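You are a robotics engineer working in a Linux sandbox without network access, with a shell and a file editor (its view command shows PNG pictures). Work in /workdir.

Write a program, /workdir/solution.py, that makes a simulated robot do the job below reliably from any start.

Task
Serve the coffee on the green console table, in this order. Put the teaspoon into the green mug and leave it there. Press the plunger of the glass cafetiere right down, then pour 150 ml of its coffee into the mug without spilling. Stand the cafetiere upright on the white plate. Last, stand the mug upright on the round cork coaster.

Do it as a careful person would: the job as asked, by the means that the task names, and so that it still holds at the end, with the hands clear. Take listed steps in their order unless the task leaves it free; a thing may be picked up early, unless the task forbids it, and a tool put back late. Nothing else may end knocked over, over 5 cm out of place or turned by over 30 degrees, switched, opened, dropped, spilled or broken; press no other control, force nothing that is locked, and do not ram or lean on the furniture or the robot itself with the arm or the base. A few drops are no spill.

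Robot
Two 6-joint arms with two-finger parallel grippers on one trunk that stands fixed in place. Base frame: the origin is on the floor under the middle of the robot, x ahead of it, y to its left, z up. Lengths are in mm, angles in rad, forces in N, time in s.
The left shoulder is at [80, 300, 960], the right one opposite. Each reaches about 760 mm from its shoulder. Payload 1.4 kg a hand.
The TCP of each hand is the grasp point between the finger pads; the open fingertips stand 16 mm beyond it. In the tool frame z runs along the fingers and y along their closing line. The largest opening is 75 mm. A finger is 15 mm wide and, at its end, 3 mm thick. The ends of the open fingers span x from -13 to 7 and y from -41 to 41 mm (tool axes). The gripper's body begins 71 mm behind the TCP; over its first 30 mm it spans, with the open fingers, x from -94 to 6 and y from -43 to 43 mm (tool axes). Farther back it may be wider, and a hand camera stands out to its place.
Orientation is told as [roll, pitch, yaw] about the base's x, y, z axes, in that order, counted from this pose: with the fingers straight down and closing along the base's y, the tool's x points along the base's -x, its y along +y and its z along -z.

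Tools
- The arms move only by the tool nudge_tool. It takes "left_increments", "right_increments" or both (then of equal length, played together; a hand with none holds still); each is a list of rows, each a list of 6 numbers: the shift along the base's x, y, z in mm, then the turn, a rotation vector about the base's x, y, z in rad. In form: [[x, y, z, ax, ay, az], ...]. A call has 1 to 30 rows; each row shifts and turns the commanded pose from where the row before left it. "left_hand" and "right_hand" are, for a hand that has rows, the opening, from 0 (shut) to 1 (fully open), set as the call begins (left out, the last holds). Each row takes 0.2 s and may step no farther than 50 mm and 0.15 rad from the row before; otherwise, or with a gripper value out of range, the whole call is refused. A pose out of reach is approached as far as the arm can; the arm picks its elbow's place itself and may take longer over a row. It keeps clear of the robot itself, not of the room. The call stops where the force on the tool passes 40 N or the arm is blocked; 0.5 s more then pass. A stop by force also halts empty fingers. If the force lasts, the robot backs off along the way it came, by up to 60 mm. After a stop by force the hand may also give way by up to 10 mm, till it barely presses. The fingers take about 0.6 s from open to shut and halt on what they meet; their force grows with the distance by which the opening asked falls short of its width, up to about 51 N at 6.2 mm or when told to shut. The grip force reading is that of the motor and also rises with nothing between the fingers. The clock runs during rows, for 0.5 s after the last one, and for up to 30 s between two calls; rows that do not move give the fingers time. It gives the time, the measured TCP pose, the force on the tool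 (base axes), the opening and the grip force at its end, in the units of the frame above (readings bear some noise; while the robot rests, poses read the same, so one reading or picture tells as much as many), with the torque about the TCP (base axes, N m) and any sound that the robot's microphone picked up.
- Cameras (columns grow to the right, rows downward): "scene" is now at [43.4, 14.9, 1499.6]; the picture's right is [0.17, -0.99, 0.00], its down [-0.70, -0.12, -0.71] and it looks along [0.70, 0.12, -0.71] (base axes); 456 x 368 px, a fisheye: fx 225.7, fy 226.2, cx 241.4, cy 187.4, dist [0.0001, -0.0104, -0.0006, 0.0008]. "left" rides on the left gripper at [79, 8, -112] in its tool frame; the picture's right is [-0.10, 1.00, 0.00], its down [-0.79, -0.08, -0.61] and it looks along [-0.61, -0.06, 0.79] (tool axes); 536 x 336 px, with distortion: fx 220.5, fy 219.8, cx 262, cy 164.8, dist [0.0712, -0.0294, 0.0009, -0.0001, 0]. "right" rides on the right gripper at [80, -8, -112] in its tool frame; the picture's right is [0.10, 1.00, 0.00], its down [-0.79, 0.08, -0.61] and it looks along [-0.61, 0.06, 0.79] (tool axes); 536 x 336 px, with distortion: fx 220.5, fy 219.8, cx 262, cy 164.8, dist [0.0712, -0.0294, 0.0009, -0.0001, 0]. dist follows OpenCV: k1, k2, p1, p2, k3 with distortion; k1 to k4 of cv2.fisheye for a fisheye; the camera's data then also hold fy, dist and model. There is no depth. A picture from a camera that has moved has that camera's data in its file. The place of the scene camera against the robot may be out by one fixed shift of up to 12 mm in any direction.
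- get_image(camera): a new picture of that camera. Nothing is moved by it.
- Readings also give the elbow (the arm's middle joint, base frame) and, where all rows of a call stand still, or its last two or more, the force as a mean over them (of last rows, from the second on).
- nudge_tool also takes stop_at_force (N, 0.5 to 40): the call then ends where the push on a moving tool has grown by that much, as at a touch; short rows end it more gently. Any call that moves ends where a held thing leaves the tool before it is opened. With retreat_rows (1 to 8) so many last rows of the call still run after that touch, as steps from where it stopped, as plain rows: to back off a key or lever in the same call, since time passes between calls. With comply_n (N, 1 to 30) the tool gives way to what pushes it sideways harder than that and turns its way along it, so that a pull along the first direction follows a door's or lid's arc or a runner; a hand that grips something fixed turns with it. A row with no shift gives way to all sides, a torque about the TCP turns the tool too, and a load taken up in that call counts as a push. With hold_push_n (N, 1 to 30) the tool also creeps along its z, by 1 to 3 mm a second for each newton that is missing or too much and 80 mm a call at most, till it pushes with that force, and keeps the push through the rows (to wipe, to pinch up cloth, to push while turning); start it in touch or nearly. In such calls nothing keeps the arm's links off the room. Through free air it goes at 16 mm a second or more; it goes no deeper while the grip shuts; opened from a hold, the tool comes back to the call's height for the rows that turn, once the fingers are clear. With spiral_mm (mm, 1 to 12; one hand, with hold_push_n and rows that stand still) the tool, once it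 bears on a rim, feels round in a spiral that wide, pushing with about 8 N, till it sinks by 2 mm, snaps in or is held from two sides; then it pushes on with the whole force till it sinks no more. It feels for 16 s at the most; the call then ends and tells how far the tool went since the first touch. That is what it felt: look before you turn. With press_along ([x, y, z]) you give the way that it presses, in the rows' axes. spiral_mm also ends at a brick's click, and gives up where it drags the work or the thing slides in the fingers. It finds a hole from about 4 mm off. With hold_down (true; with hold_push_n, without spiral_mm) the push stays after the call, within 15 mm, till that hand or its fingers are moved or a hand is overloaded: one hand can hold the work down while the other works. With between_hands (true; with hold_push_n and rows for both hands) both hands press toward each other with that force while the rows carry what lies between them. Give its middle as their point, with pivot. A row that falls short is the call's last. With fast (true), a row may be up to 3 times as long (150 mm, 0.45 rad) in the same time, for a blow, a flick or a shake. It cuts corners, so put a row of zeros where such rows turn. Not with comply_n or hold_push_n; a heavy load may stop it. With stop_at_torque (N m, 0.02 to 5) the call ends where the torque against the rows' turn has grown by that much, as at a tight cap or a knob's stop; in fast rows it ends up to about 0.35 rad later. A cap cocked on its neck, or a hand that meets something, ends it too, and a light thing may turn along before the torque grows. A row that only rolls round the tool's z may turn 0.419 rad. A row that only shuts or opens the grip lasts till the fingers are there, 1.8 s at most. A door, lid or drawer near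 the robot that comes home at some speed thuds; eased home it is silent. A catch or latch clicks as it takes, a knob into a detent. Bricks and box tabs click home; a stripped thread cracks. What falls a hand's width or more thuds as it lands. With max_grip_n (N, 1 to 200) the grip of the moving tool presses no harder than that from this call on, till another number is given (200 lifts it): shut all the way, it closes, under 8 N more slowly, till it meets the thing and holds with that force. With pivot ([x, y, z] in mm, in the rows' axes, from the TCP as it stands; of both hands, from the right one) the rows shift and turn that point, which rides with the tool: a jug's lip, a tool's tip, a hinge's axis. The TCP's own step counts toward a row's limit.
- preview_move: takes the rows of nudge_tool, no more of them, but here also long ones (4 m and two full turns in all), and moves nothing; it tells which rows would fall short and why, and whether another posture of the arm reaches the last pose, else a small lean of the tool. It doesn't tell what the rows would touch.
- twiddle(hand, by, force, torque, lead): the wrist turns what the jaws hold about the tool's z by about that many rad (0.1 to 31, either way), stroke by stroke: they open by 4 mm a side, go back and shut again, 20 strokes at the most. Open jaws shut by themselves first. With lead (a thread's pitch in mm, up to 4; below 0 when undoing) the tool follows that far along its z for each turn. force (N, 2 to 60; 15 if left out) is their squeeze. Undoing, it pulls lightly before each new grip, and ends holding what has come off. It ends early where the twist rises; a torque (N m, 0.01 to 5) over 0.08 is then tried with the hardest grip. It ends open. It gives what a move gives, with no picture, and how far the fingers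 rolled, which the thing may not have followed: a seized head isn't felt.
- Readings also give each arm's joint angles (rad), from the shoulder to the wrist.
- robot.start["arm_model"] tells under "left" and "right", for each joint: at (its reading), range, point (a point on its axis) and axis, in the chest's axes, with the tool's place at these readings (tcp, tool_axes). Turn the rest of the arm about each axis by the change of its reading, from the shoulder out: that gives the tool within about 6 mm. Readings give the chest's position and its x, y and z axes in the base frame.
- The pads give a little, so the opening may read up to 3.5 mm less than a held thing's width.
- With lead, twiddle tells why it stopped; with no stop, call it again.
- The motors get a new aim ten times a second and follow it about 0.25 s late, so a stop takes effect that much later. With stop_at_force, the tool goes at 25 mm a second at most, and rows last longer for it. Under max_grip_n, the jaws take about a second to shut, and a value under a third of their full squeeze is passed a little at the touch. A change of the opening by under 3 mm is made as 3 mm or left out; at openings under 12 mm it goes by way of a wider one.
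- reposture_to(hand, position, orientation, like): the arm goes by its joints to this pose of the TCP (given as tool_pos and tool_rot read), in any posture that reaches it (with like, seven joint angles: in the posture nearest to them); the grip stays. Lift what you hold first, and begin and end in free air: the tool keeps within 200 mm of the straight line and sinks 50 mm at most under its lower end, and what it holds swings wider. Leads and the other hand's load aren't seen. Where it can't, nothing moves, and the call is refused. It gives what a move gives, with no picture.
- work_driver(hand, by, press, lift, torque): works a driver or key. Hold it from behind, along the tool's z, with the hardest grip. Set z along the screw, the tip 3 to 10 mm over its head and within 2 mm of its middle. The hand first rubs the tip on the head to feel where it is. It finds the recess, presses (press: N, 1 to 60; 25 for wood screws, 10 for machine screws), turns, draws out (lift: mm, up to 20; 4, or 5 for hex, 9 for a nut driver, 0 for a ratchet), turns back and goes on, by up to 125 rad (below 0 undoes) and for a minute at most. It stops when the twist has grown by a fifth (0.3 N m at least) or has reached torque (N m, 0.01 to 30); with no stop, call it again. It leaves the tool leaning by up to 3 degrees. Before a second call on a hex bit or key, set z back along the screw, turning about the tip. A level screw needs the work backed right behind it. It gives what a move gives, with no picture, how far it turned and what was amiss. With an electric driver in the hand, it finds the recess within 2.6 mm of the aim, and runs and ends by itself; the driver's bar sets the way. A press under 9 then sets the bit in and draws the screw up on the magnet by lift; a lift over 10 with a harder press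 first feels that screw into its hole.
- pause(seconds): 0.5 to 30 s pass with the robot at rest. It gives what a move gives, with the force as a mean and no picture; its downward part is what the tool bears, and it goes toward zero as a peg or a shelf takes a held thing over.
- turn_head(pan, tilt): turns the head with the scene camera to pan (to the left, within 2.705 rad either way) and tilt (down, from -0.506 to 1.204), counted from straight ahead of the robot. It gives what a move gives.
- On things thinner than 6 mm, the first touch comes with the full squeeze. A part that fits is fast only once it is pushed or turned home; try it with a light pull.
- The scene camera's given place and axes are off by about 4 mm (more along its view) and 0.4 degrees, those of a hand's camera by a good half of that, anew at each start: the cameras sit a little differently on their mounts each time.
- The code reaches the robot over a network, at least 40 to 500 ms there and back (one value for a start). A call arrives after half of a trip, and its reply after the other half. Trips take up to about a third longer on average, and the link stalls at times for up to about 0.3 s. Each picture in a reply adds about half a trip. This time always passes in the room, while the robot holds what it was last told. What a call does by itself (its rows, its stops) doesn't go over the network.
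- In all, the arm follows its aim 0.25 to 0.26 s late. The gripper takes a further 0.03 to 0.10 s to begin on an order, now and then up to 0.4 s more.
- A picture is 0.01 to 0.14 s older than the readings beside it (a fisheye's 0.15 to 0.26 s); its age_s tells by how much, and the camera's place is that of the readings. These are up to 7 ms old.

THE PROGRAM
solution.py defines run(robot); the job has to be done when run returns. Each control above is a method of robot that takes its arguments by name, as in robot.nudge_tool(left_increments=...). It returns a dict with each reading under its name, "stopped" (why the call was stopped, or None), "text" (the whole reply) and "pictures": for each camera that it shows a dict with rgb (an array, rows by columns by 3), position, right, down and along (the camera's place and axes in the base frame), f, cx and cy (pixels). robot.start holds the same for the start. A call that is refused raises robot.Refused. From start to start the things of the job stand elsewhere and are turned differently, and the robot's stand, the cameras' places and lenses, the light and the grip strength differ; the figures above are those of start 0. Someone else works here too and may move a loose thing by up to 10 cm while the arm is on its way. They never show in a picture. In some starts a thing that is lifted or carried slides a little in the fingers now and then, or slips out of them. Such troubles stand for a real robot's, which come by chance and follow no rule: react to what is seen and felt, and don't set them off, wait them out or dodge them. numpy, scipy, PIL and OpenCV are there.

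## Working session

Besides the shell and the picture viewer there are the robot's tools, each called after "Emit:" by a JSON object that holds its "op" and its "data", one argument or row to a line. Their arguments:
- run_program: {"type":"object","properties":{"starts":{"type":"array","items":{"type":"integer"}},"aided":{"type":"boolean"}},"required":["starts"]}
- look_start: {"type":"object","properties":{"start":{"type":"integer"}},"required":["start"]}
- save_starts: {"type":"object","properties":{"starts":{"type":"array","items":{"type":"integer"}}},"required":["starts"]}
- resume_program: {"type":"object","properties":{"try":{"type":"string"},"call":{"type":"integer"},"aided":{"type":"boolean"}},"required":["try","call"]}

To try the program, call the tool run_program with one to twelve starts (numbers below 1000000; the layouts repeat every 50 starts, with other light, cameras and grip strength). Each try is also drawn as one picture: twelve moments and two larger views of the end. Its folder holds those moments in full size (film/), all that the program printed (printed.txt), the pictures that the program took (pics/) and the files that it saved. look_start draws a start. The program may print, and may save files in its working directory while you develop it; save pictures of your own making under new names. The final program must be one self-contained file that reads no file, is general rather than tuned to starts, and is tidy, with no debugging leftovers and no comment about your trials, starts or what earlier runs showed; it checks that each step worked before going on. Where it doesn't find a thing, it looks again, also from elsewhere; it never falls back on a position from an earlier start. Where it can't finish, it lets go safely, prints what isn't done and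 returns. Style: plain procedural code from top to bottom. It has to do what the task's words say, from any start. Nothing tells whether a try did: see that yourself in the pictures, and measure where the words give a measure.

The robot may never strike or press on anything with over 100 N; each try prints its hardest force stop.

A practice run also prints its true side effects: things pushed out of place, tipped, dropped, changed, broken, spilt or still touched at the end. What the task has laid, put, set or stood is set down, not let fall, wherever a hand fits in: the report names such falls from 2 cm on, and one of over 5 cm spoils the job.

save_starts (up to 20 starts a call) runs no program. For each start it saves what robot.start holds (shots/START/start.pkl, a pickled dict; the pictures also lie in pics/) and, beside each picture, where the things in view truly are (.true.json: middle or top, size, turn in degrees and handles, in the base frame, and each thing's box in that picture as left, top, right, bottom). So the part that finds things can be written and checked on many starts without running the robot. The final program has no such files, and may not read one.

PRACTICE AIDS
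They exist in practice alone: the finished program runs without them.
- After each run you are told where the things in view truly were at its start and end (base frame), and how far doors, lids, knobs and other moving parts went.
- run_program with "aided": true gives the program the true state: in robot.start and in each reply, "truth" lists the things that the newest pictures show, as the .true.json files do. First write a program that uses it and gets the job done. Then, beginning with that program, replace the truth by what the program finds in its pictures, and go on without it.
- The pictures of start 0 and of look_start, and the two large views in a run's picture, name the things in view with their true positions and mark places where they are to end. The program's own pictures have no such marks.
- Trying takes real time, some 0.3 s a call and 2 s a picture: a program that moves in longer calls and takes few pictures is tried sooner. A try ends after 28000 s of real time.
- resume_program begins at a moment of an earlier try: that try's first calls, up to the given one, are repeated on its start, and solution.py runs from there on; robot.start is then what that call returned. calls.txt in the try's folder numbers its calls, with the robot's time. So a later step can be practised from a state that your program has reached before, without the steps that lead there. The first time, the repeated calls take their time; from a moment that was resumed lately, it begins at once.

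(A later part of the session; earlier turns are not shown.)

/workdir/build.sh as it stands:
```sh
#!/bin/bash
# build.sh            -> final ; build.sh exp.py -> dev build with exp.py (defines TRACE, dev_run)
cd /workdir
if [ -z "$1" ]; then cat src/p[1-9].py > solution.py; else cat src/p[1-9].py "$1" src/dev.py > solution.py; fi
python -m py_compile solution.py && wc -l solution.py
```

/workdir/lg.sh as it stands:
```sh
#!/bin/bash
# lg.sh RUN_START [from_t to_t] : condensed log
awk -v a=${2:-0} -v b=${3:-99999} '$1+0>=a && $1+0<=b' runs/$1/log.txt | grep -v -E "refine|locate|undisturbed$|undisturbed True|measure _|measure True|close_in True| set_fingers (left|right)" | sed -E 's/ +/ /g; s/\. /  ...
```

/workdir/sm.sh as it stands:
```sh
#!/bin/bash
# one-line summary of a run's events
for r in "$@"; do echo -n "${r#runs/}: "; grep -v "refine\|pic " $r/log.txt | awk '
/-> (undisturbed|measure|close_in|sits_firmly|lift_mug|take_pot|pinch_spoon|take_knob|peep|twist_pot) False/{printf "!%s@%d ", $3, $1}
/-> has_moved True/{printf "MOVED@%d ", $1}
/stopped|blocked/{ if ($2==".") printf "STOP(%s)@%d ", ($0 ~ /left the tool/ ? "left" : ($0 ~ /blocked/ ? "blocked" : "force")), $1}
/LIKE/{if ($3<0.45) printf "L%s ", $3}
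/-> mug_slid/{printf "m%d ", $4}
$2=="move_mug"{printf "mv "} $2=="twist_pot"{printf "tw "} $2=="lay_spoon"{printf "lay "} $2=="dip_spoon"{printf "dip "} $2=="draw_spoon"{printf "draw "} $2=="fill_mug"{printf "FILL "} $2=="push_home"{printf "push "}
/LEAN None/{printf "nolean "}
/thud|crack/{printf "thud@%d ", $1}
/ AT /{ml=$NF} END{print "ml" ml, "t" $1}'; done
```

Emit:
{"op": "run_program", "data": {
  "starts": [206,207,208,209,212,213,214,215,216,217,218,219]
}}

```text
start 206: the program ran to its end; ended at 324 s after 226 calls; force stops 0; side effects: none; picture: runs/066_start206/film.png
truly, at the start (base frame, mm): teaspoon middle [417.0, 50.0, 919.0], turned 104.0 degrees; green mug middle [565.0, 65.0, 962.0], turned -6.0 degrees; cafetiere plunger middle [535.0, -64.0, 1115.0], slid to 0.2 (shut 0.0, open 118.0); cafetiere middle [554.0, -84.0, 996.0], turned -47.0 degrees; side plate middle [510.0, -289.0, 922.0], turned -175.0 degrees; coaster middle [578.0, 225.0, 915.0], turned 16.0 degrees; middle console drawer middle [547.0, -190.0, 808.0], slid to 0.0 (shut 0.0, open 270.0); left console drawer middle [547.0, 126.0, 808.0], slid to 0.0 (shut 0.0, open 270.0); right console drawer middle [547.0, -507.0, 808.0], slid to 0.0 (shut 0.0, open 270.0); cafetiere lid middle [535.0, -64.0, 1094.0], turned -47.0 degrees; colander middle [590.0, 145.0, 604.0], turned -145.0 degrees; mixing bowl middle [590.0, 145.0, 578.0], turned -180.0 degrees
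truly, at the end (base frame, mm): teaspoon middle [593.0, 224.0, 986.0], turned -168.0 degrees; green mug middle [594.0, 219.0, 968.0], turned -9.0 degrees; cafetiere plunger middle [514.0, -288.0, 1004.0], slid to 118.0 (shut 0.0, open 118.0); cafetiere middle [537.0, -303.0, 1002.0], turned -33.0 degrees; side plate middle [510.0, -289.0, 922.0], turned -175.0 degrees; coaster middle [578.0, 225.0, 915.0], turned 16.0 degrees; cafetiere lid middle [514.0, -288.0, 1100.0], turned -33.0 degrees; right console drawer middle [547.0, -507.0, 808.0], slid to 0.0 (shut 0.0, open 270.0); blender dial middle [641.0, -618.0, 986.0], turned to 0.0 degrees (shut 0.0, open 90.0); black cookbook middle [732.0, -450.0, 1058.0], turned -180.0 degrees; red cookbook middle [734.0, -410.0, 1051.0], turned -180.0 degrees; grey cookbook middle [730.0, -490.0, 1054.0], turned -180.0 degrees; white cookbook middle [737.0, -376.0, 1041.0], turned -180.0 degrees; middle console drawer middle [547.0, -190.0, 808.0], slid to 0.0 (shut 0.0, open 270.0); cream cookbook middle [738.0, -349.0, 1039.0], turned -180.0 degrees
truly, parts that move: cafetiere plunger slides from 0 (shut) to 118 (open) mm: 0.2 at the start, 0.2 to 118 on the way, 118 at the end; middle console drawer slides from 0 (shut) to 270 (open) mm: 0 at the start, 0 to 0 on the way, 0 at the end; left console drawer slides from 0 (shut) to 270 (open) mm: 0 at the start, 0 to 0 on the way, 0 at the end; right console drawer slides from 0 (shut) to 270 (open) mm: 0 at the start, 0 to 0 on the way, 0 at the end; blender dial turns from 0 (shut) to 90 (open) degrees: 0 at the start, 0 to 0 on the way, 0 at the end
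Done, with about 153 ml of coffee in the mug.

start 207: the program ran to its end; ended at 541 s after 300 calls; force stops 0; side effects: none; picture: runs/066_start207/film.png
truly, at the start (base frame, mm): teaspoon middle [504.0, 94.0, 919.0], turned -117.0 degrees; green mug middle [657.0, 105.0, 962.0], turned -15.0 degrees; cafetiere plunger middle [514.0, -54.0, 1115.0], slid to 0.2 (shut 0.0, open 118.0); cafetiere middle [541.0, -61.0, 996.0], turned -15.0 degrees; side plate middle [532.0, -294.0, 922.0], turned 95.0 degrees; coaster middle [666.0, 297.0, 915.0], turned 86.0 degrees; left console drawer middle [597.0, 176.0, 808.0], slid to 0.0 (shut 0.0, open 270.0); right console drawer middle [597.0, -457.0, 808.0], slid to 0.0 (shut 0.0, open 270.0); middle console drawer middle [597.0, -140.0, 808.0], slid to 0.0 (shut 0.0, open 270.0); cafetiere lid middle [514.0, -54.0, 1094.0], turned -15.0 degrees
truly, at the end (base frame, mm): teaspoon middle [668.0, 303.0, 982.0], turned -147.0 degrees; green mug middle [680.0, 304.0, 968.0], turned 12.0 degrees; cafetiere plunger middle [532.0, -298.0, 1004.0], slid to 118.0 (shut 0.0, open 118.0); cafetiere middle [555.0, -313.0, 1002.0], turned -33.0 degrees; side plate middle [532.0, -294.0, 922.0], turned 95.0 degrees; coaster middle [666.0, 297.0, 915.0], turned 86.0 degrees; cafetiere lid middle [532.0, -298.0, 1100.0], turned -34.0 degrees; right console drawer middle [597.0, -457.0, 808.0], slid to 0.0 (shut 0.0, open 270.0); blender dial middle [691.0, -568.0, 986.0], turned to 0.0 degrees (shut 0.0, open 90.0)
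truly, parts that move: cafetiere plunger slides from 0 (shut) to 118 (open) mm: 0.2 at the start, 0.2 to 118 on the way, 118 at the end; left console drawer slides from 0 (shut) to 270 (open) mm: 0 at the start, 0 to 0 on the way, 0 at the end; right console drawer slides from 0 (shut) to 270 (open) mm: 0 at the start, 0 to 0 on the way, 0 at the end; middle console drawer slides from 0 (shut) to 270 (open) mm: 0 at the start, 0 to 0 on the way, 0 at the end; blender dial turns from 0 (shut) to 90 (open) degrees: 0 at the start, 0 to 0 on the way, 0 at the end; blender rotor turns from 0 (shut) to 360 (open) degrees: -0 at the start, -0 to -0 on the way, -0 at the end
Done, with about 141 ml of coffee in the mug.

start 208: the program ran to its end; ended at 369 s after 257 calls; force stops 0; side effects: none; picture: runs/066_start208/film.png
truly, at the start (base frame, mm): teaspoon middle [432.0, 249.0, 919.0], turned 102.0 degrees; green mug middle [597.0, 184.0, 962.0], turned -21.0 degrees; cafetiere plunger middle [552.0, 0.0, 1115.0], slid to 0.2 (shut 0.0, open 118.0); cafetiere middle [553.0, 28.0, 996.0], turned 88.0 degrees; side plate middle [490.0, -263.0, 922.0], turned 79.0 degrees; coaster middle [460.0, 424.0, 915.0], turned -33.0 degrees; left console drawer middle [547.0, 226.0, 808.0], slid to 0.0 (shut 0.0, open 270.0); fork middle [598.0, 227.0, 798.0], turned -180.0 degrees; middle console drawer middle [547.0, -90.0, 808.0], slid to 0.0 (shut 0.0, open 270.0); right console drawer middle [547.0, -407.0, 808.0], slid to 0.0 (shut 0.0, open 270.0); colander middle [590.0, 245.0, 604.0], turned -145.0 degrees; cafetiere lid middle [552.0, 0.0, 1094.0], turned 88.0 degrees; mixing bowl middle [590.0, 245.0, 578.0], turned -180.0 degrees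; blender dial middle [641.0, -518.0, 986.0], turned to 0.0 degrees (shut 0.0, open 90.0)
truly, at the end (base frame, mm): teaspoon middle [482.0, 436.0, 987.0], turned -140.0 degrees; green mug middle [484.0, 427.0, 968.0], turned 9.0 degrees; cafetiere plunger middle [487.0, -268.0, 1004.0], slid to 118.0 (shut 0.0, open 118.0); cafetiere middle [510.0, -284.0, 1002.0], turned -35.0 degrees; side plate middle [490.0, -263.0, 922.0], turned 79.0 degrees; coaster middle [460.0, 424.0, 915.0], turned -33.0 degrees; cafetiere lid middle [487.0, -268.0, 1100.0], turned -34.0 degrees; blender dial middle [641.0, -518.0, 986.0], turned to 0.0 degrees (shut 0.0, open 90.0); right console drawer middle [547.0, -407.0, 808.0], slid to 0.0 (shut 0.0, open 270.0); left console drawer middle [547.0, 226.0, 808.0], slid to 0.0 (shut 0.0, open 270.0); grey cookbook middle [730.0, -390.0, 1054.0], turned -180.0 degrees; black cookbook middle [732.0, -350.0, 1058.0], turned -180.0 degrees; blender jug middle [710.0, -524.0, 1195.0], turned -168.0 degrees; red cookbook middle [734.0, -310.0, 1051.0], turned -180.0 degrees
truly, parts that move: cafetiere plunger slides from 0 (shut) to 118 (open) mm: 0.2 at the start, 0.2 to 118 on the way, 118 at the end; left console drawer slides from 0 (shut) to 270 (open) mm: 0 at the start, 0 to 0 on the way, 0 at the end; middle console drawer slides from 0 (shut) to 270 (open) mm: 0 at the start, 0 to 0 on the way, 0 at the end; right console drawer slides from 0 (shut) to 270 (open) mm: 0 at the start, 0 to 0 on the way, 0 at the end; blender dial turns from 0 (shut) to 90 (open) degrees: 0 at the start, 0 to 0 on the way, 0 at the end; blender rotor turns from 0 (shut) to 360 (open) degrees: -0 at the start, -0 to -0 on the way, -0 at the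 end
Done, with about 153 ml of coffee in the mug.

start 209: the program ran to its end; ended at 299 s after 219 calls; force stops 0; side effects: none; picture: runs/066_start209/film.png
truly, at the start (base frame, mm): teaspoon middle [422.0, 114.0, 919.0], turned 75.0 degrees; green mug middle [613.0, 165.0, 962.0], turned -93.0 degrees; cafetiere plunger middle [605.0, -59.0, 1115.0], slid to 0.2 (shut 0.0, open 118.0); cafetiere middle [609.0, -86.0, 996.0], turned -82.0 degrees; side plate middle [504.0, -344.0, 922.0], turned 1.0 degrees; coaster middle [569.0, 314.0, 915.0], turned 24.0 degrees; left console drawer middle [547.0, 176.0, 808.0], slid to 0.0 (shut 0.0, open 270.0); right console drawer middle [547.0, -457.0, 808.0], slid to 0.0 (shut 0.0, open 270.0); middle console drawer middle [547.0, -140.0, 808.0], slid to 0.0 (shut 0.0, open 270.0); colander middle [590.0, 195.0, 604.0], turned -145.0 degrees; mixing bowl middle [590.0, 195.0, 578.0], turned -180.0 degrees; cafetiere lid middle [605.0, -59.0, 1094.0], turned -82.0 degrees; blender dial middle [641.0, -568.0, 986.0], turned to 0.0 degrees (shut 0.0, open 90.0)
truly, at the end (base frame, mm): teaspoon middle [570.0, 323.0, 982.0], turned -74.0 degrees; green mug middle [587.0, 309.0, 968.0], turned -12.0 degrees; cafetiere plunger middle [505.0, -345.0, 1004.0], slid to 118.0 (shut 0.0, open 118.0); cafetiere middle [524.0, -365.0, 1002.0], turned -47.0 degrees; side plate middle [504.0, -344.0, 922.0], turned 1.0 degrees; coaster middle [569.0, 314.0, 915.0], turned 24.0 degrees; cafetiere lid middle [505.0, -345.0, 1100.0], turned -48.0 degrees; right console drawer middle [547.0, -457.0, 808.0], slid to 0.0 (shut 0.0, open 270.0); blender dial middle [641.0, -568.0, 986.0], turned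 to 0.0 degrees (shut 0.0, open 90.0); grey cookbook middle [730.0, -440.0, 1054.0], turned -180.0 degrees; black cookbook middle [732.0, -400.0, 1058.0], turned -180.0 degrees; red cookbook middle [734.0, -360.0, 1051.0], turned -180.0 degrees; white cookbook middle [737.0, -326.0, 1041.0], turned -180.0 degrees; left console drawer middle [547.0, 176.0, 808.0], slid to 0.0 (shut 0.0, open 270.0); cream cookbook middle [738.0, -299.0, 1039.0], turned -180.0 degrees
truly, parts that move: cafetiere plunger slides from 0 (shut) to 118 (open) mm: 0.2 at the start, 0.2 to 118 on the way, 118 at the end; left console drawer slides from 0 (shut) to 270 (open) mm: 0 at the start, 0 to 0 on the way, 0 at the end; right console drawer slides from 0 (shut) to 270 (open) mm: 0 at the start, 0 to 0 on the way, 0 at the end; middle console drawer slides from 0 (shut) to 270 (open) mm: 0 at the start, 0 to 0 on the way, 0 at the end; blender dial turns from 0 (shut) to 90 (open) degrees: 0 at the start, 0 to 0 on the way, 0 at the end; blender rotor turns from 0 (shut) to 360 (open) degrees: -0 at the start, -0 to -0 on the way, -0 at the end
Done, with about 149 ml of coffee in the mug.

start 212: the program ran to its end; ended at 313 s after 220 calls; force stops 0; side effects: none; picture: runs/066_start212/film.png
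truly, at the start (base frame, mm): teaspoon middle [422.0, -15.0, 919.0], turned -87.0 degrees; green mug middle [540.0, 64.0, 962.0], turned 115.0 degrees; cafetiere plunger middle [528.0, -109.0, 1115.0], slid to 0.2 (shut 0.0, open 118.0); cafetiere middle [556.0, -111.0, 996.0], turned -4.0 degrees; side plate middle [510.0, -300.0, 922.0], turned -180.0 degrees; coaster middle [526.0, 326.0, 915.0], turned -69.0 degrees; middle console drawer middle [547.0, -190.0, 808.0], slid to 0.0 (shut 0.0, open 270.0); left console drawer middle [547.0, 126.0, 808.0], slid to 0.0 (shut 0.0, open 270.0); right console drawer middle [547.0, -507.0, 808.0], slid to 0.0 (shut 0.0, open 270.0); cafetiere lid middle [528.0, -109.0, 1094.0], turned -4.0 degrees; colander middle [590.0, 145.0, 604.0], turned -145.0 degrees; mixing bowl middle [590.0, 145.0, 578.0], turned -180.0 degrees
truly, at the end (base frame, mm): teaspoon middle [527.0, 328.0, 981.0], turned -158.0 degrees; green mug middle [511.0, 341.0, 968.0], turned 118.0 degrees; cafetiere plunger middle [510.0, -295.0, 1004.0], slid to 118.0 (shut 0.0, open 118.0); cafetiere middle [531.0, -313.0, 1002.0], turned -40.0 degrees; side plate middle [510.0, -300.0, 922.0], turned -180.0 degrees; coaster middle [526.0, 326.0, 915.0], turned -69.0 degrees; cafetiere lid middle [510.0, -295.0, 1100.0], turned -41.0 degrees; right console drawer middle [547.0, -507.0, 808.0], slid to 0.0 (shut 0.0, open 270.0); blender dial middle [641.0, -618.0, 986.0], turned to 0.0 degrees (shut 0.0, open 90.0); black cookbook middle [732.0, -450.0, 1058.0], turned -180.0 degrees; red cookbook middle [734.0, -410.0, 1051.0], turned -180.0 degrees; grey cookbook middle [730.0, -490.0, 1054.0], turned -180.0 degrees; middle console drawer middle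 [547.0, -190.0, 808.0], slid to 0.0 (shut 0.0, open 270.0); white cookbook middle [737.0, -376.0, 1041.0], turned -180.0 degrees; cream cookbook middle [738.0, -349.0, 1039.0], turned -180.0 degrees
truly, parts that move: cafetiere plunger slides from 0 (shut) to 118 (open) mm: 0.2 at the start, 0.2 to 118 on the way, 118 at the end; middle console drawer slides from 0 (shut) to 270 (open) mm: 0 at the start, 0 to 0 on the way, 0 at the end; left console drawer slides from 0 (shut) to 270 (open) mm: 0 at the start, 0 to 0 on the way, 0 at the end; right console drawer slides from 0 (shut) to 270 (open) mm: 0 at the start, 0 to 0 on the way, 0 at the end; blender dial turns from 0 (shut) to 90 (open) degrees: 0 at the start, 0 to 0 on the way, 0 at the end; blender rotor turns from 0 (shut) to 360 (open) degrees: -0 at the start, -0 to -0 on the way, -0 at the end
Done, with about 149 ml of coffee in the mug.

start 213: the program ran to its end; ended at 453 s after 299 calls; force stops 0; side effects: none; picture: runs/066_start213/film.png
truly, at the start (base frame, mm): teaspoon middle [438.0, 13.0, 919.0], turned -57.0 degrees; green mug middle [618.0, 124.0, 962.0], turned -175.0 degrees; cafetiere plunger middle [605.0, -137.0, 1115.0], slid to 0.2 (shut 0.0, open 118.0); cafetiere middle [588.0, -159.0, 996.0], turned -127.0 degrees; side plate middle [481.0, -380.0, 922.0], turned -170.0 degrees; coaster middle [507.0, 291.0, 915.0], turned -60.0 degrees; middle console drawer middle [547.0, -240.0, 808.0], slid to 0.0 (shut 0.0, open 270.0); tongs middle [592.0, -195.0, 802.0], turned -180.0 degrees; left console drawer middle [547.0, 76.0, 808.0], slid to 0.0 (shut 0.0, open 270.0); cafetiere lid middle [605.0, -137.0, 1094.0], turned -127.0 degrees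; right console drawer middle [547.0, -557.0, 808.0], slid to 0.0 (shut 0.0, open 270.0)
truly, at the end (base frame, mm): teaspoon middle [518.0, 292.0, 982.0], turned -171.0 degrees; green mug middle [491.0, 300.0, 968.0], turned 158.0 degrees; cafetiere plunger middle [477.0, -382.0, 1004.0], slid to 118.0 (shut 0.0, open 118.0); cafetiere middle [496.0, -403.0, 1002.0], turned -48.0 degrees; side plate middle [481.0, -380.0, 922.0], turned -170.0 degrees; coaster middle [507.0, 291.0, 915.0], turned -60.0 degrees; cafetiere lid middle [477.0, -382.0, 1100.0], turned -48.0 degrees; right console drawer middle [547.0, -557.0, 808.0], slid to 0.0 (shut 0.0, open 270.0); middle console drawer middle [547.0, -240.0, 808.0], slid to 0.0 (shut 0.0, open 270.0); red cookbook middle [734.0, -460.0, 1051.0], turned -180.0 degrees; white cookbook middle [737.0, -426.0, 1041.0], turned -180.0 degrees; cream cookbook middle [738.0, -399.0, 1039.0], turned -180.0 degrees; blender dial middle [641.0, -668.0, 986.0], turned to 0.0 degrees (shut 0.0, open 90.0); black cookbook middle [732.0, -500.0, 1058.0], turned -180.0 degrees; grey cookbook middle [730.0, -540.0, 1054.0], turned -180.0 degrees
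truly, parts that move: cafetiere plunger slides from 0 (shut) to 118 (open) mm: 0.2 at the start, 0.2 to 118 on the way, 118 at the end; middle console drawer slides from 0 (shut) to 270 (open) mm: 0 at the start, 0 to 0 on the way, 0 at the end; left console drawer slides from 0 (shut) to 270 (open) mm: 0 at the start, 0 to 0 on the way, 0 at the end; right console drawer slides from 0 (shut) to 270 (open) mm: 0 at the start, 0 to 0 on the way, 0 at the end; blender dial turns from 0 (shut) to 90 (open) degrees: 0 at the start, 0 to 0 on the way, 0 at the end
Done, with about 146 ml of coffee in the mug.

start 214: the program ran to its end; ended at 452 s after 287 calls; force stops 0; side effects: none; picture: runs/066_start214/film.png
truly, at the start (base frame, mm): teaspoon middle [480.0, 30.0, 919.0], turned -90.0 degrees; green mug middle [595.0, 57.0, 962.0], turned 154.0 degrees; cafetiere plunger middle [670.0, -102.0, 1115.0], slid to 0.2 (shut 0.0, open 118.0); cafetiere middle [643.0, -98.0, 996.0], turned 172.0 degrees; side plate middle [549.0, -342.0, 922.0], turned -177.0 degrees; coaster middle [603.0, 272.0, 915.0], turned -27.0 degrees; middle console drawer middle [597.0, -190.0, 808.0], slid to 0.0 (shut 0.0, open 270.0); left console drawer middle [597.0, 126.0, 808.0], slid to 0.0 (shut 0.0, open 270.0); right console drawer middle [597.0, -507.0, 808.0], slid to 0.0 (shut 0.0, open 270.0)
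truly, at the end (base frame, mm): teaspoon middle [602.0, 279.0, 979.0], turned -75.0 degrees; green mug middle [584.0, 274.0, 968.0], turned 160.0 degrees; cafetiere plunger middle [546.0, -346.0, 1004.0], slid to 118.0 (shut 0.0, open 118.0); cafetiere middle [566.0, -366.0, 1002.0], turned -45.0 degrees; side plate middle [549.0, -342.0, 922.0], turned -177.0 degrees; coaster middle [603.0, 272.0, 915.0], turned -27.0 degrees; cafetiere lid middle [546.0, -346.0, 1100.0], turned -44.0 degrees; right console drawer middle [597.0, -507.0, 808.0], slid to 0.0 (shut 0.0, open 270.0)
truly, parts that move: cafetiere plunger slides from 0 (shut) to 118 (open) mm: 0.2 at the start, 0.2 to 118 on the way, 118 at the end; middle console drawer slides from 0 (shut) to 270 (open) mm: 0 at the start, 0 to 0 on the way, 0 at the end; left console drawer slides from 0 (shut) to 270 (open) mm: 0 at the start, 0 to 0 on the way, 0 at the end; right console drawer slides from 0 (shut) to 270 (open) mm: 0 at the start, 0 to 0 on the way, 0 at the end; blender dial turns from 0 (shut) to 90 (open) degrees: 0 at the start, 0 to 0 on the way, 0 at the end; blender rotor turns from 0 (shut) to 360 (open) degrees: -0 at the start, -0 to -0 on the way, -0 at the end
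Done, with about 149 ml of coffee in the mug.

start 215: the program ran to its end; ended at 387 s after 258 calls; force stops 0; side effects: none; picture: runs/066_start215/film.png
truly, at the start (base frame, mm): teaspoon middle [414.0, 142.0, 919.0], turned -81.0 degrees; green mug middle [546.0, 78.0, 962.0], turned 94.0 degrees; cafetiere plunger middle [618.0, -58.0, 1115.0], slid to 0.2 (shut 0.0, open 118.0); cafetiere middle [591.0, -66.0, 996.0], turned -164.0 degrees; side plate middle [465.0, -255.0, 922.0], turned 89.0 degrees; coaster middle [599.0, 255.0, 915.0], turned -176.0 degrees; right console drawer middle [547.0, -457.0, 808.0], slid to 0.0 (shut 0.0, open 270.0); left console drawer middle [547.0, 176.0, 808.0], slid to 0.0 (shut 0.0, open 270.0); middle console drawer middle [547.0, -140.0, 808.0], slid to 0.0 (shut 0.0, open 270.0); blender dial middle [641.0, -568.0, 986.0], turned to 0.0 degrees (shut 0.0, open 90.0); colander middle [590.0, 195.0, 604.0], turned -145.0 degrees; mixing bowl middle [590.0, 195.0, 578.0], turned -180.0 degrees
truly, at the end (base frame, mm): teaspoon middle [602.0, 275.0, 983.0], turned -127.0 degrees; green mug middle [596.0, 276.0, 968.0], turned 94.0 degrees; cafetiere plunger middle [467.0, -259.0, 1004.0], slid to 118.0 (shut 0.0, open 118.0); cafetiere middle [491.0, -272.0, 1002.0], turned -29.0 degrees; side plate middle [465.0, -255.0, 922.0], turned 89.0 degrees; coaster middle [599.0, 255.0, 915.0], turned -176.0 degrees; cafetiere lid middle [467.0, -259.0, 1100.0], turned -29.0 degrees; right console drawer middle [547.0, -457.0, 808.0], slid to 0.0 (shut 0.0, open 270.0); blender dial middle [641.0, -568.0, 986.0], turned to 0.0 degrees (shut 0.0, open 90.0); black cookbook middle [732.0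, -400.0, 1058.0], turned -180.0 degrees; grey cookbook middle [730.0, -440.0, 1054.0], turned -180.0 degrees; red cookbook middle [734.0, -360.0, 1051.0], turned -180.0 degrees; white cookbook middle [737.0, -326.0, 1041.0], turned -180.0 degrees; cream cookbook middle [738.0, -299.0, 1039.0], turned -180.0 degrees; left console drawer middle [547.0, 176.0, 808.0], slid to 0.0 (shut 0.0, open 270.0)
truly, parts that move: cafetiere plunger slides from 0 (shut) to 118 (open) mm: 0.2 at the start, 0.2 to 118 on the way, 118 at the end; right console drawer slides from 0 (shut) to 270 (open) mm: 0 at the start, 0 to 0 on the way, 0 at the end; left console drawer slides from 0 (shut) to 270 (open) mm: 0 at the start, 0 to 0 on the way, 0 at the end; middle console drawer slides from 0 (shut) to 270 (open) mm: 0 at the start, 0 to 0 on the way, 0 at the end; blender dial turns from 0 (shut) to 90 (open) degrees: 0 at the start, 0 to 0 on the way, 0 at the end; blender rotor turns from 0 (shut) to 360 (open) degrees: -0 at the start, -0 to -0 on the way, -0 at the end
Done, with about 146 ml of coffee in the mug.

start 216: the program ran to its end; ended at 393 s after 278 calls; force stops 0; side effects: none; picture: runs/066_start216/film.png
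truly, at the start (base frame, mm): teaspoon middle [476.0, 57.0, 919.0], turned -93.0 degrees; green mug middle [612.0, 97.0, 962.0], turned -111.0 degrees; cafetiere plunger middle [528.0, -98.0, 1115.0], slid to 0.2 (shut 0.0, open 118.0); cafetiere middle [555.0, -103.0, 996.0], turned -11.0 degrees; side plate middle [536.0, -376.0, 922.0], turned 94.0 degrees; coaster middle [553.0, 246.0, 915.0], turned -99.0 degrees; middle console drawer middle [597.0, -190.0, 808.0], slid to 0.0 (shut 0.0, open 270.0); left console drawer middle [597.0, 126.0, 808.0], slid to 0.0 (shut 0.0, open 270.0); cafetiere lid middle [528.0, -98.0, 1094.0], turned -11.0 degrees; right console drawer middle [597.0, -507.0, 808.0], slid to 0.0 (shut 0.0, open 270.0)
truly, at the end (base frame, mm): teaspoon middle [543.0, 262.0, 987.0], turned -43.0 degrees; green mug middle [575.0, 248.0, 968.0], turned 8.0 degrees; cafetiere plunger middle [540.0, -379.0, 1004.0], slid to 118.0 (shut 0.0, open 118.0); cafetiere middle [561.0, -397.0, 1002.0], turned -41.0 degrees; side plate middle [536.0, -376.0, 922.0], turned 94.0 degrees; coaster middle [553.0, 246.0, 915.0], turned -99.0 degrees; cafetiere lid middle [540.0, -379.0, 1100.0], turned -42.0 degrees; right console drawer middle [597.0, -507.0, 808.0], slid to 0.0 (shut 0.0, open 270.0)
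truly, parts that move: cafetiere plunger slides from 0 (shut) to 118 (open) mm: 0.2 at the start, 0.2 to 118 on the way, 118 at the end; middle console drawer slides from 0 (shut) to 270 (open) mm: 0 at the start, 0 to 0 on the way, 0 at the end; left console drawer slides from 0 (shut) to 270 (open) mm: 0 at the start, 0 to 0 on the way, 0 at the end; right console drawer slides from 0 (shut) to 270 (open) mm: 0 at the start, 0 to 0 on the way, 0 at the end; blender dial turns from 0 (shut) to 90 (open) degrees: 0 at the start, 0 to 0 on the way, 0 at the end; blender rotor turns from 0 (shut) to 360 (open) degrees: -0 at the start, -0 to -0 on the way, -0 at the end
Done, with about 153 ml of coffee in the mug.

start 217: the program ran to its end; ended at 363 s after 253 calls; force stops 0; side effects: none; picture: runs/066_start217/film.png
truly, at the start (base frame, mm): teaspoon middle [468.0, 68.0, 919.0], turned 83.0 degrees; green mug middle [619.0, 97.0, 962.0], turned 148.0 degrees; cafetiere plunger middle [588.0, -69.0, 1115.0], slid to 0.2 (shut 0.0, open 118.0); cafetiere middle [561.0, -74.0, 996.0], turned -170.0 degrees; side plate middle [554.0, -293.0, 922.0], turned 82.0 degrees; coaster middle [533.0, 296.0, 915.0], turned 51.0 degrees; left console drawer middle [597.0, 176.0, 808.0], slid to 0.0 (shut 0.0, open 270.0); right console drawer middle [597.0, -457.0, 808.0], slid to 0.0 (shut 0.0, open 270.0); middle console drawer middle [597.0, -140.0, 808.0], slid to 0.0 (shut 0.0, open 270.0); cafetiere lid middle [588.0, -69.0, 1094.0], turned -170.0 degrees
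truly, at the end (base frame, mm): teaspoon middle [538.0, 298.0, 981.0], turned -148.0 degrees; green mug middle [513.0, 300.0, 968.0], turned 159.0 degrees; cafetiere plunger middle [558.0, -300.0, 1004.0], slid to 118.0 (shut 0.0, open 118.0); cafetiere middle [581.0, -316.0, 1002.0], turned -35.0 degrees; side plate middle [554.0, -293.0, 922.0], turned 82.0 degrees; coaster middle [533.0, 296.0, 915.0], turned 51.0 degrees; cafetiere lid middle [558.0, -300.0, 1100.0], turned -35.0 degrees; right console drawer middle [597.0, -457.0, 808.0], slid to 0.0 (shut 0.0, open 270.0); blender dial middle [691.0, -568.0, 986.0], turned to 0.0 degrees (shut 0.0, open 90.0)
truly, parts that move: cafetiere plunger slides from 0 (shut) to 118 (open) mm: 0.2 at the start, 0.2 to 118 on the way, 118 at the end; left console drawer slides from 0 (shut) to 270 (open) mm: 0 at the start, 0 to 0 on the way, 0 at the end; right console drawer slides from 0 (shut) to 270 (open) mm: 0 at the start, 0 to 0 on the way, 0 at the end; middle console drawer slides from 0 (shut) to 270 (open) mm: 0 at the start, 0 to 0 on the way, 0 at the end; blender dial turns from 0 (shut) to 90 (open) degrees: 0 at the start, 0 to 0 on the way, 0 at the end; blender rotor turns from 0 (shut) to 360 (open) degrees: -0 at the start, -0 to -0 on the way, -0 at the end
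Done, with about 152 ml of coffee in the mug.

start 218: the program ran to its end; ended at 383 s after 243 calls; force stops 0; side effects: none; picture: runs/066_start218/film.png
truly, at the start (base frame, mm): teaspoon middle [430.0, 80.0, 919.0], turned -90.0 degrees; green mug middle [517.0, 129.0, 962.0], turned 73.0 degrees; cafetiere plunger middle [565.0, -66.0, 1115.0], slid to 0.2 (shut 0.0, open 118.0); cafetiere middle [590.0, -53.0, 996.0], turned 27.0 degrees; side plate middle [470.0, -277.0, 922.0], turned -88.0 degrees; coaster middle [515.0, 285.0, 915.0], turned 172.0 degrees; right console drawer middle [547.0, -457.0, 808.0], slid to 0.0 (shut 0.0, open 270.0); left console drawer middle [547.0, 176.0, 808.0], slid to 0.0 (shut 0.0, open 270.0); middle console drawer middle [547.0, -140.0, 808.0], slid to 0.0 (shut 0.0, open 270.0); blender dial middle [641.0, -568.0, 986.0], turned to 0.0 degrees (shut 0.0, open 90.0); colander middle [590.0, 195.0, 604.0], turned -145.0 degrees; mixing bowl middle [590.0, 195.0, 578.0], turned -180.0 degrees
truly, at the end (base frame, mm): teaspoon middle [534.0, 275.0, 987.0], turned -171.0 degrees; green mug middle [520.0, 298.0, 968.0], turned 72.0 degrees; cafetiere plunger middle [470.0, -281.0, 1004.0], slid to 118.0 (shut 0.0, open 118.0); cafetiere middle [494.0, -294.0, 1002.0], turned -27.0 degrees; side plate middle [470.0, -277.0, 922.0], turned -87.0 degrees; coaster middle [515.0, 285.0, 915.0], turned 172.0 degrees; cafetiere lid middle [470.0, -281.0, 1100.0], turned -28.0 degrees; right console drawer middle [547.0, -457.0, 808.0], slid to 0.0 (shut 0.0, open 270.0); blender dial middle [641.0, -568.0, 986.0], turned to 0.0 degrees (shut 0.0, open 90.0); grey cookbook middle [730.0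, -440.0, 1054.0], turned -180.0 degrees; black cookbook middle [732.0, -400.0, 1058.0], turned -180.0 degrees; red cookbook middle [734.0, -360.0, 1051.0], turned -180.0 degrees; left console drawer middle [547.0, 176.0, 808.0], slid to 0.0 (shut 0.0, open 270.0); white cookbook middle [737.0, -326.0, 1041.0], turned -180.0 degrees
truly, parts that move: cafetiere plunger slides from 0 (shut) to 118 (open) mm: 0.2 at the start, 0.2 to 118 on the way, 118 at the end; right console drawer slides from 0 (shut) to 270 (open) mm: 0 at the start, 0 to 0 on the way, 0 at the end; left console drawer slides from 0 (shut) to 270 (open) mm: 0 at the start, 0 to 0 on the way, 0 at the end; middle console drawer slides from 0 (shut) to 270 (open) mm: 0 at the start, 0 to 0 on the way, 0 at the end; blender dial turns from 0 (shut) to 90 (open) degrees: 0 at the start, 0 to 0 on the way, 0 at the end; blender rotor turns from 0 (shut) to 360 (open) degrees: -0 at the start, -0 to -0 on the way, -0 at the end
Done, with about 144 ml of coffee in the mug.

start 219: the program ran to its end; ended at 470 s after 270 calls; force stops 0; side effects: none; picture: runs/066_start219/film.png
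truly, at the start (base frame, mm): teaspoon middle [468.0, 17.0, 919.0], turned -85.0 degrees; green mug middle [579.0, 86.0, 962.0], turned -172.0 degrees; cafetiere plunger middle [603.0, -68.0, 1115.0], slid to 0.2 (shut 0.0, open 118.0); cafetiere middle [623.0, -87.0, 996.0], turned -44.0 degrees; side plate middle [539.0, -324.0, 922.0], turned -113.0 degrees; coaster middle [497.0, 289.0, 915.0], turned -130.0 degrees; middle console drawer middle [597.0, -190.0, 808.0], slid to 0.0 (shut 0.0, open 270.0); left console drawer middle [597.0, 126.0, 808.0], slid to 0.0 (shut 0.0, open 270.0); right console drawer middle [597.0, -507.0, 808.0], slid to 0.0 (shut 0.0, open 270.0); cafetiere lid middle [603.0, -68.0, 1094.0], turned -44.0 degrees
truly, at the end (base frame, mm): teaspoon middle [508.0, 293.0, 982.0], turned -153.0 degrees; green mug middle [483.0, 298.0, 968.0], turned 156.0 degrees; cafetiere plunger middle [539.0, -328.0, 1004.0], slid to 118.0 (shut 0.0, open 118.0); cafetiere middle [562.0, -344.0, 1002.0], turned -35.0 degrees; side plate middle [539.0, -324.0, 922.0], turned -113.0 degrees; coaster middle [497.0, 289.0, 915.0], turned -130.0 degrees; cafetiere lid middle [539.0, -328.0, 1100.0], turned -36.0 degrees; right console drawer middle [597.0, -507.0, 808.0], slid to 0.0 (shut 0.0, open 270.0)
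truly, parts that move: cafetiere plunger slides from 0 (shut) to 118 (open) mm: 0.2 at the start, 0.2 to 118 on the way, 118 at the end; middle console drawer slides from 0 (shut) to 270 (open) mm: 0 at the start, 0 to 0 on the way, 0 at the end; left console drawer slides from 0 (shut) to 270 (open) mm: 0 at the start, 0 to 0 on the way, 0 at the end; right console drawer slides from 0 (shut) to 270 (open) mm: 0 at the start, 0 to 0 on the way, 0 at the end; blender dial turns from 0 (shut) to 90 (open) degrees: 0 at the start, 0 to 0 on the way, 0 at the end; blender rotor turns from 0 (shut) to 360 (open) degrees: -0 at the start, -0 to -0 on the way, -0 at the end
Done, with about 151 ml of coffee in the mug.
```

```bash
cd /workdir; ./sm.sh runs/066* | cut -c1-330; cat src/p6.py
```

```text
066_start206: dip push tw FILL m-1 m-1 ml153 t322.7
066_start207: !undisturbed@61 !close_in@61 !pinch_spoon@61 draw lay dip push mv m-3 tw L0.14 !sits_firmly@313 FILL m-2 m-2 ml141 t539.9
066_start208: dip push mv m0 tw tw FILL m-7 m-7 ml153 t368.7
066_start209: dip push mv m0 FILL m-4 m-4 ml149 t298.9
066_start212: dip push STOP(blocked)@101 tw FILL m-7 m-7 ml149 t312.7
066_start213: lay !measure@73 !close_in@73 !pinch_spoon@73 dip push mv m0 L0.21 !sits_firmly@227 FILL STOP(left)@403 m-2 m-3 ml146 t452.8
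066_start214: dip STOP(left)@46 nolean nolean draw lay dip push STOP(blocked)@174 mv m0 tw FILL L0.40 m-3 m-3 ml149 t451.5
066_start215: dip push STOP(blocked)@92 tw L0.25 !sits_firmly@171 FILL m-4 m-4 ml146 t385.6
066_start216: dip push STOP(blocked)@86 mv m-4 mv m-4 tw nolean FILL m-4 m-4 ml153 t392.1
066_start217: dip push STOP(blocked)@92 mv m-1 tw FILL m-1 m-1 ml152 t361.8
066_start218: dip push STOP(blocked)@92 tw tw FILL L0.43 m-2 m-2 ml144 t381.9
066_start219: lay dip push mv m3 tw FILL m0 m1 ml151 t468.2


# ---------------------------------------------------------------- pouring

LIP = np.array([-46.0, 0.0, 167.0])
WANTED_ML, ENOUGH_ML, RUN_ON_ML = 150.0, 140.0, 8.0
FIRST_TILT, LAST_TILT = 45 * DEG, 92 * DEG
EASY_SIDE = -125 * DEG      # with its handle this way, the upright cafetiere bends the wrist little


def pouring_frame(mug, side, tilt):
    """The cafetiere's frame when it is tilted so far toward the mug from this side (the bearing of its handle)."""
    axes, early = spin(UP * side) @ spin(-EY * tilt), ramp(tilt, FIRST_TILT, 0)
    out, height = 20 + 57 * early, max(LIFT["pot"] + 167 * np.cos(tilt), 112 + 45 * np.cos(tilt))
    return mug + out * toward(side) + height * UP - axes @ LIP, axes @ spin(UP * (EASY_SIDE - side) * early)


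def best_pour(s, spot):
    """(cost, side) of the best way to pour into the mug, were it standing at this spot."""
    mug, best = np.r_[spot[:2], TABLE], (np.inf, None)
    solids = obstacles(s, ["pot", "mug"])
    for side in np.arange(-125, -64, 10) * DEG:
        frames = [pouring_frame(mug, side, tilt) for tilt in (0, FIRST_TILT, 88 * DEG)]
        poses = [compose(frame, POT_GRIP) for frame in frames]
        crowded = np.max(ramp(np.abs(wrap(spot[2] + sticking_out(s) - side)), 85 * DEG, 50 * DEG))
        standing, tilted = (give("right", pose, POT_LOAD) for pose in poses[:2])
        strain = 3 * ramp(max(standing - 5, tilted), 58, 74) + 4 * ramp(standing, 64, 70)
        overhang = ramp(frames[0][0][0] - s.front, 75, 45)
        cost = 2 * crowded + overhang + (side + 95 * DEG) ** 2 + strain
        if max(crowded, overhang) < 1 and cost < best[0]:
            spare = ease("right", poses, solids, 12, 20, POT_LOAD)
            spare = min(spare, room_beside("pot", np.r_[frames[0][0][:2], EASY_SIDE], 10, solids) / 15)
            if spare > 0.2:
                best = min(best, (cost + 2 * (1 - spare), side))
    return best


def place_mug(s):
    """See to it that the mug stands where it can be filled and lets the cafetiere be taken. True if it did before."""
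    cost_of_staying = best_pour(s, s.x[SLOT["mug"]])[0] + best_twist(s)[0]
    if cost_of_staying < 2.5:
        return True
    move = best_mug_move(s)
    if move[0] + 0.5 >= cost_of_staying:
        return cost_of_staying < np.inf
    move_mug(s, move)
    return False


def face_handle(s):
    """Turn the cafetiere till the right hand can take its handle. True if it could before."""
    cost, angle = best_twist(s)
    if angle:
        twist_pot(s, angle)
    return cost < np.inf and not angle


def take_pot(s):
    """Grip the cafetiere's handle; if it leans, the hand does not. Whether the right hand has it."""
    level = pot_grip(s)
    grip = level[0], thing_pose(s, "pot")[1].T @ spin(UP * yaw(s, "pot")) @ level[1]
    if not close_in(s, "right", "pot", grip, POT_STANDOFFS, POT_GAP):
        return False
    settle(s, "right")
    slide(s, "right", compose(thing_pose(s, "pot"), grip), 9)
    settle(s, "right", 4, 1)
    set_fingers(s, "right", 0)
    hold(s, "right", "pot", level, POT_LOAD[0] - 0.0098 * s.poured, POT_CENTRE)
    s.arm["right"].view = take(s, "right")
    return still_holds(s, "right")


def tilting(s, side, start, end):
    """The cafetiere's frames from one tilt (left out) to another, over the mug."""
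    tilts = np.linspace(start, end, max(4, int(abs(end - start) / (4.5 * DEG))) + 1)[1:]
    return [pouring_frame(place(s, "mug"), side, tilt) for tilt in tilts]


def pouring_spot(s, side):
    return np.r_[pouring_frame(place(s, "mug"), side, 0)[0][:2], EASY_SIDE]


def way_to_mug(s):
    """(side, frames): how to bring the held cafetiere up to the mug; None if that is barred."""
    side = best_pour(s, s.x[SLOT["mug"]])[1]
    way = side and low_way(s, "right", pouring_spot(s, side), LIFT["pot"])
    return way and (side, way)


def pouring_balls(s, side, way):
    """Balls that cover the right arm and the cafetiere on their way to the mug and all through the pour."""
    balls = []
    for frame in (way + tilting(s, side, 0, LAST_TILT))[::3]:
        balls += [arm_balls("right", joints_for("right", compose(frame, POT_GRIP)), 12),
                  np.c_[frame[0] + np.outer([150, KNOB_DOWN], frame[1][:, 2]), [62, 14]]]
    return np.vstack(balls)


def watch_pour(s):
    """Note how full the mug is and where the knob is over it. False if either is hidden or the cafetiere has slid."""
    arm, firm, view = s.arm["right"], sits_firmly(s, "right"), take(s, "left")
    mug, frame = mug_in_view(s, view), held_frame(s, "right")
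    if mug is None:
        return False
    if length(mug - s.peeped) < 5:      # found better before the lid came over it
        mug = s.peeped
    poured = coffee_in_mug(s, view, mug) or s.poured
    arm.weight, s.poured = arm.weight - 0.0098 * (poured - s.poured), poured
    knob = "knob", knob_outline(KNOB_DOWN, 16), shifted(frame, mug - place(s, "mug"))
    slid, strength = find_part(s, view, *knob, 22.0, 0.15)
    if not firm or strength > 0.4 and length(slid) > 28:
        return False
    slid, strength = find_part(s, view, *knob, 10.0)
    if strength > 0.4 and length(slid) > 6:
        arm.grip = shifted(arm.grip, -0.5 * slid @ frame[1])
    return strength > 0.3


def pour_on(s, side, tilt):
    """Tilt the cafetiere on from this tilt, in ever smaller steps, till the mug has its coffee. Gives the last tilt."""
    before = [s.poured] * 2
    while tilt < LAST_TILT and (watch_pour(s) or watch_pour(s)):
        missing, gain = WANTED_ML - RUN_ON_ML - s.poured, max(0.0, (s.poured - before[-2]) / 2)
        before.append(s.poured)
        if missing < 0.5 + 0.3 * gain:
            break
        if pose_error(s, "right") > 9 and missing > 50:
            learn_trim(s, "right")
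        start, tilt = tilt, tilt + np.clip((missing - gain) / 80, 0.1, 1.3) * DEG
        if not haul(s, "right", tilting(s, side, start, tilt), creeping=True):
            break
    return tilt


def fill_mug(s, side):
    """Pour, hold back and read the level once it is calm; top up if that is short. Gives the last tilt."""
    tilts = np.linspace(0, FIRST_TILT, 6)
    for start, tilt in zip(tilts, tilts[1:]):
        if not (haul(s, "right", tilting(s, side, start, tilt)) and sits_firmly(s, "right")):
            return tilt
    settle(s, "right", 4, 2)
    for _ in range(3):
        tilt = pour_on(s, side, tilt)
        if tilt == FIRST_TILT:
            break
        back, s.drained = max(FIRST_TILT, tilt - 14 * DEG), tilt >= LAST_TILT
        haul(s, "right", tilting(s, side, tilt, back))
        s.reading = s.robot.pause(seconds=2.5)
        if not watch_pour(s) or s.poured > ENOUGH_ML or s.drained:
            return back
        tilt -= 0.5 * DEG
        haul(s, "right", tilting(s, side, back, tilt - 4 * DEG) + tilting(s, side, tilt - 4 * DEG, tilt))
    return tilt


def plate_spot(s):
    """The spot on the plate at which the right arm holds the cafetiere most easily; None if it cannot get there."""
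    solids, plans = obstacles(s, ["pot"]), []
    for angle in np.arange(-160, -39, 10) * DEG:
        spot = np.r_[(place(s, "plate") - 5 * toward(angle))[:2], angle]        # its foot hangs toward the handle
        poses = [compose(frame_at(s, spot, lift), shifted(s.arm["right"].planned, shift))
                 for lift, shift in ((30, 0 * UP), (0, 0 * UP), (0, POT_STANDOFFS[0]))]
        spare = min(ease("right", poses[:1], solids, 12, 10, POT_LOAD), ease("right", poses, solids, POT_GAP, 10))
        if spare > -0.5:
            plans.append((give("right", poses[0], POT_LOAD) / 30 - 2 * spare, spot))
    return cheapest(plans)[1]


def pour_coffee(s):
    """One attempt at the pour or at what it needs first; the cafetiere goes on to the plate in the same grip."""
    if s.drained or not (place_mug(s) and face_handle(s)):
        return False
    plan = take_pot(s) and way_to_mug(s)
    plan = plan and peep(s, -20 * DEG, pouring_balls(s, *plan)) and way_to_mug(s)
    if plan and haul(s, "right", plan[1]) and sits_firmly(s, "right"):
        arm, side = s.arm["right"], plan[0]
        grip, view, tilt = arm.grip, arm.view, fill_mug(s, side)
        arm.grip, arm.view, arm.load = grip, view, arm.weight
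        if haul(s, "right", tilting(s, side, tilt, 0)) and s.poured > ENOUGH_ML and sits_firmly(s, "right"):
            stand_on(s, "right", "plate", lambda: plate_spot(s))
    if s.held:
        release(s, "right")
    return s.poured > ENOUGH_ML


def pot_onto_plate(s):
    """One attempt at standing the cafetiere on the plate, unless it stands there."""
    if length(place(s, "plate")[:2] - place(s, "pot")[:2]) < 20:
        return True
    if (pot_grip_ease(s, yaw(s, "pot")) > 0.3 or face_handle(s)) and take_pot(s):
        stand_on(s, "right", "plate", lambda: plate_spot(s))
    if s.held:
        release(s, "right")
    return False
```

```bash
cd /workdir; W=230 ./lg.sh 066_start213 385 425 | cut -c1-260; grep -E "ML " runs/066_start207/log.txt | tail -12 | cut -c1-60 | tr '\n' ';'
```

```text
 394.4  l 31 <[469 48 1077] h-11 p48 r-0> err [-0.9 -2.1 1.7] [-0.2 -0.3 0.2] lag 4 F [-7.3,5.3,-5.3] gap 35.9 0.1 w0.0 
 394.4 pic 135 scene
 394.4 pic 136 right
 394.4 pic 137 left
 397.0  l 4 <[482 44 1023] h-11 p48 r-0> err [-0.3 -0.3 -1.9] [-0.2 0.2 -0] lag 5 F [-6.1,3.3,-2.6] gap 35.9 0.1 w0.0 
 398.2  l 3 <[498 41 1004] h-11 p48 r-0> err [-0.2 -0.5 1.8] [0 0.1 0.2] lag 4 F [-2.5,1.0,0.0] gap 35.9 0.0 w0.0 
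 399.8 -> set_fingers 6.50
 401.5  l 5 <[498 41 1024] h-5 p48 r8> err [-1.5 0.1 2.4] [0 0.1 -0] lag 26 F [0.9,-0.7,-4.0] gap 6.2 55.2 w4.8 
 401.5 -> lift_mug True
 401.5 stand_on left coaster _
 403.9  l 8 <[501 147 1026] h-5 p48 r8> err [9.9 -25.3 22.6] [-0.8 -5 0.4] lag 0 F [0.1,0.6,-0.6] gap 0.0 42.3 w4.8 stopped in row 7 (left hand): the held thing left the tool; the commanded pose is now the measured one 
 403.9 release left
 403.9 let_go left 36.00 [-15 0 -65]
 404.7  l 1 <[511 122 1049] h-5 p43 r8> err [0 -0 0] [-0 0 -0.1] lag 0 F [-0.2,-0.2,-0.4] gap 0.0 42.3 w0.0 
 406.1 -> set_fingers 35.90
 407.6  l 5 <[473 123 1104] h-5 p43 r8> err [0.6 -0.6 -1.6] [-0 0.1 -0.3] lag 8 F [-0.7,1.2,-3.2] gap 35.9 0.1 w0.0 
 407.6 -> mug_onto_coaster False
 407.6 travel left <[310 410 1100] h-25 p38 r0> gap=0
 413.5  l 25 <[310 410 1100] h-25 p38 r-0> err [-0.5 -0 0.9] [-0 -0.1 -0] lag 4 F [1.8,1.7,2.1] gap 0.0 42.7 w0.0 
 413.5 pic 138 scene
 413.5 pic 139 left
 413.5 pic 140 right
 413.5 AT coaster [512.9 293.5 2] mug [516 102.1 159.3] plate [485.9 -381.7 2.6] pot [481.8 -383.9 -47.1] knob 209.0 lean -134 ml 146
 413.5 SNAP 10 calls 275
 413.5 pot_onto_plate
 413.5 -> pot_onto_plate True
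 413.5 mug_onto_coaster
 413.5 lift_mug <[2 40 92] h177 p48 r0>
 413.5 close_in left mug <[2 40 92] h177 p48 r0> _ 36.00
 413.5 travel left <[470 78 1077] h-23 p48 r0> 36.00
 424.5       ML 0 tilt 61.5; 427.4       ML -2 tilt 62.3; 430.1       ML 11 tilt 63.9; 432.9       ML 51 tilt 65.2; 435.7       ML 73 tilt 65.7; 438.5       ML 89 tilt 66.3; 441.3       ML 111 tilt 67.1; 444.0       ML 119 tilt 67.1; 446.7       ML 124 tilt 67.3; 449.4       ML 136 tilt 67.3; 452.2       ML 139 tilt 67.4; 458.4     ML 141 tilt 54.1;
```

```bash
cd /workdir; cat src/x6.py; ./build.sh src/x6.py
```

```text
TRACE = 'sits_firmly mug_slid'
def dev_run(robot):
    _run(robot)
    s = _S[0]; print('read %.0f' % s.poured)
    survey(s)
    grip = mug_grips(s)[0][1]
    for _ in range(3):
        if lift_mug(s, grip): break
        survey(s); grip = mug_grips(s)[0][1]
    g = s.arm['left'].goal
    slide(s, 'left', shifted(g, 40 * UP))
    slide(s, "left", (np.array([480., 280, 1100]), aim(0, 45 * DEG)))
    goal = np.array([470., 300, 1150]), aim(0, 20 * DEG)
    slide(s, 'left', goal)
    side = np.sign(grip[0] @ grip[1][:, 1])
    slide(s, 'left', (goal[0], aim(0, -10 * DEG, -side * 112 * DEG)))
    robot.pause(seconds=15)
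    take(s, 'left'); take(s, 'scene')
2116 solution.py
```

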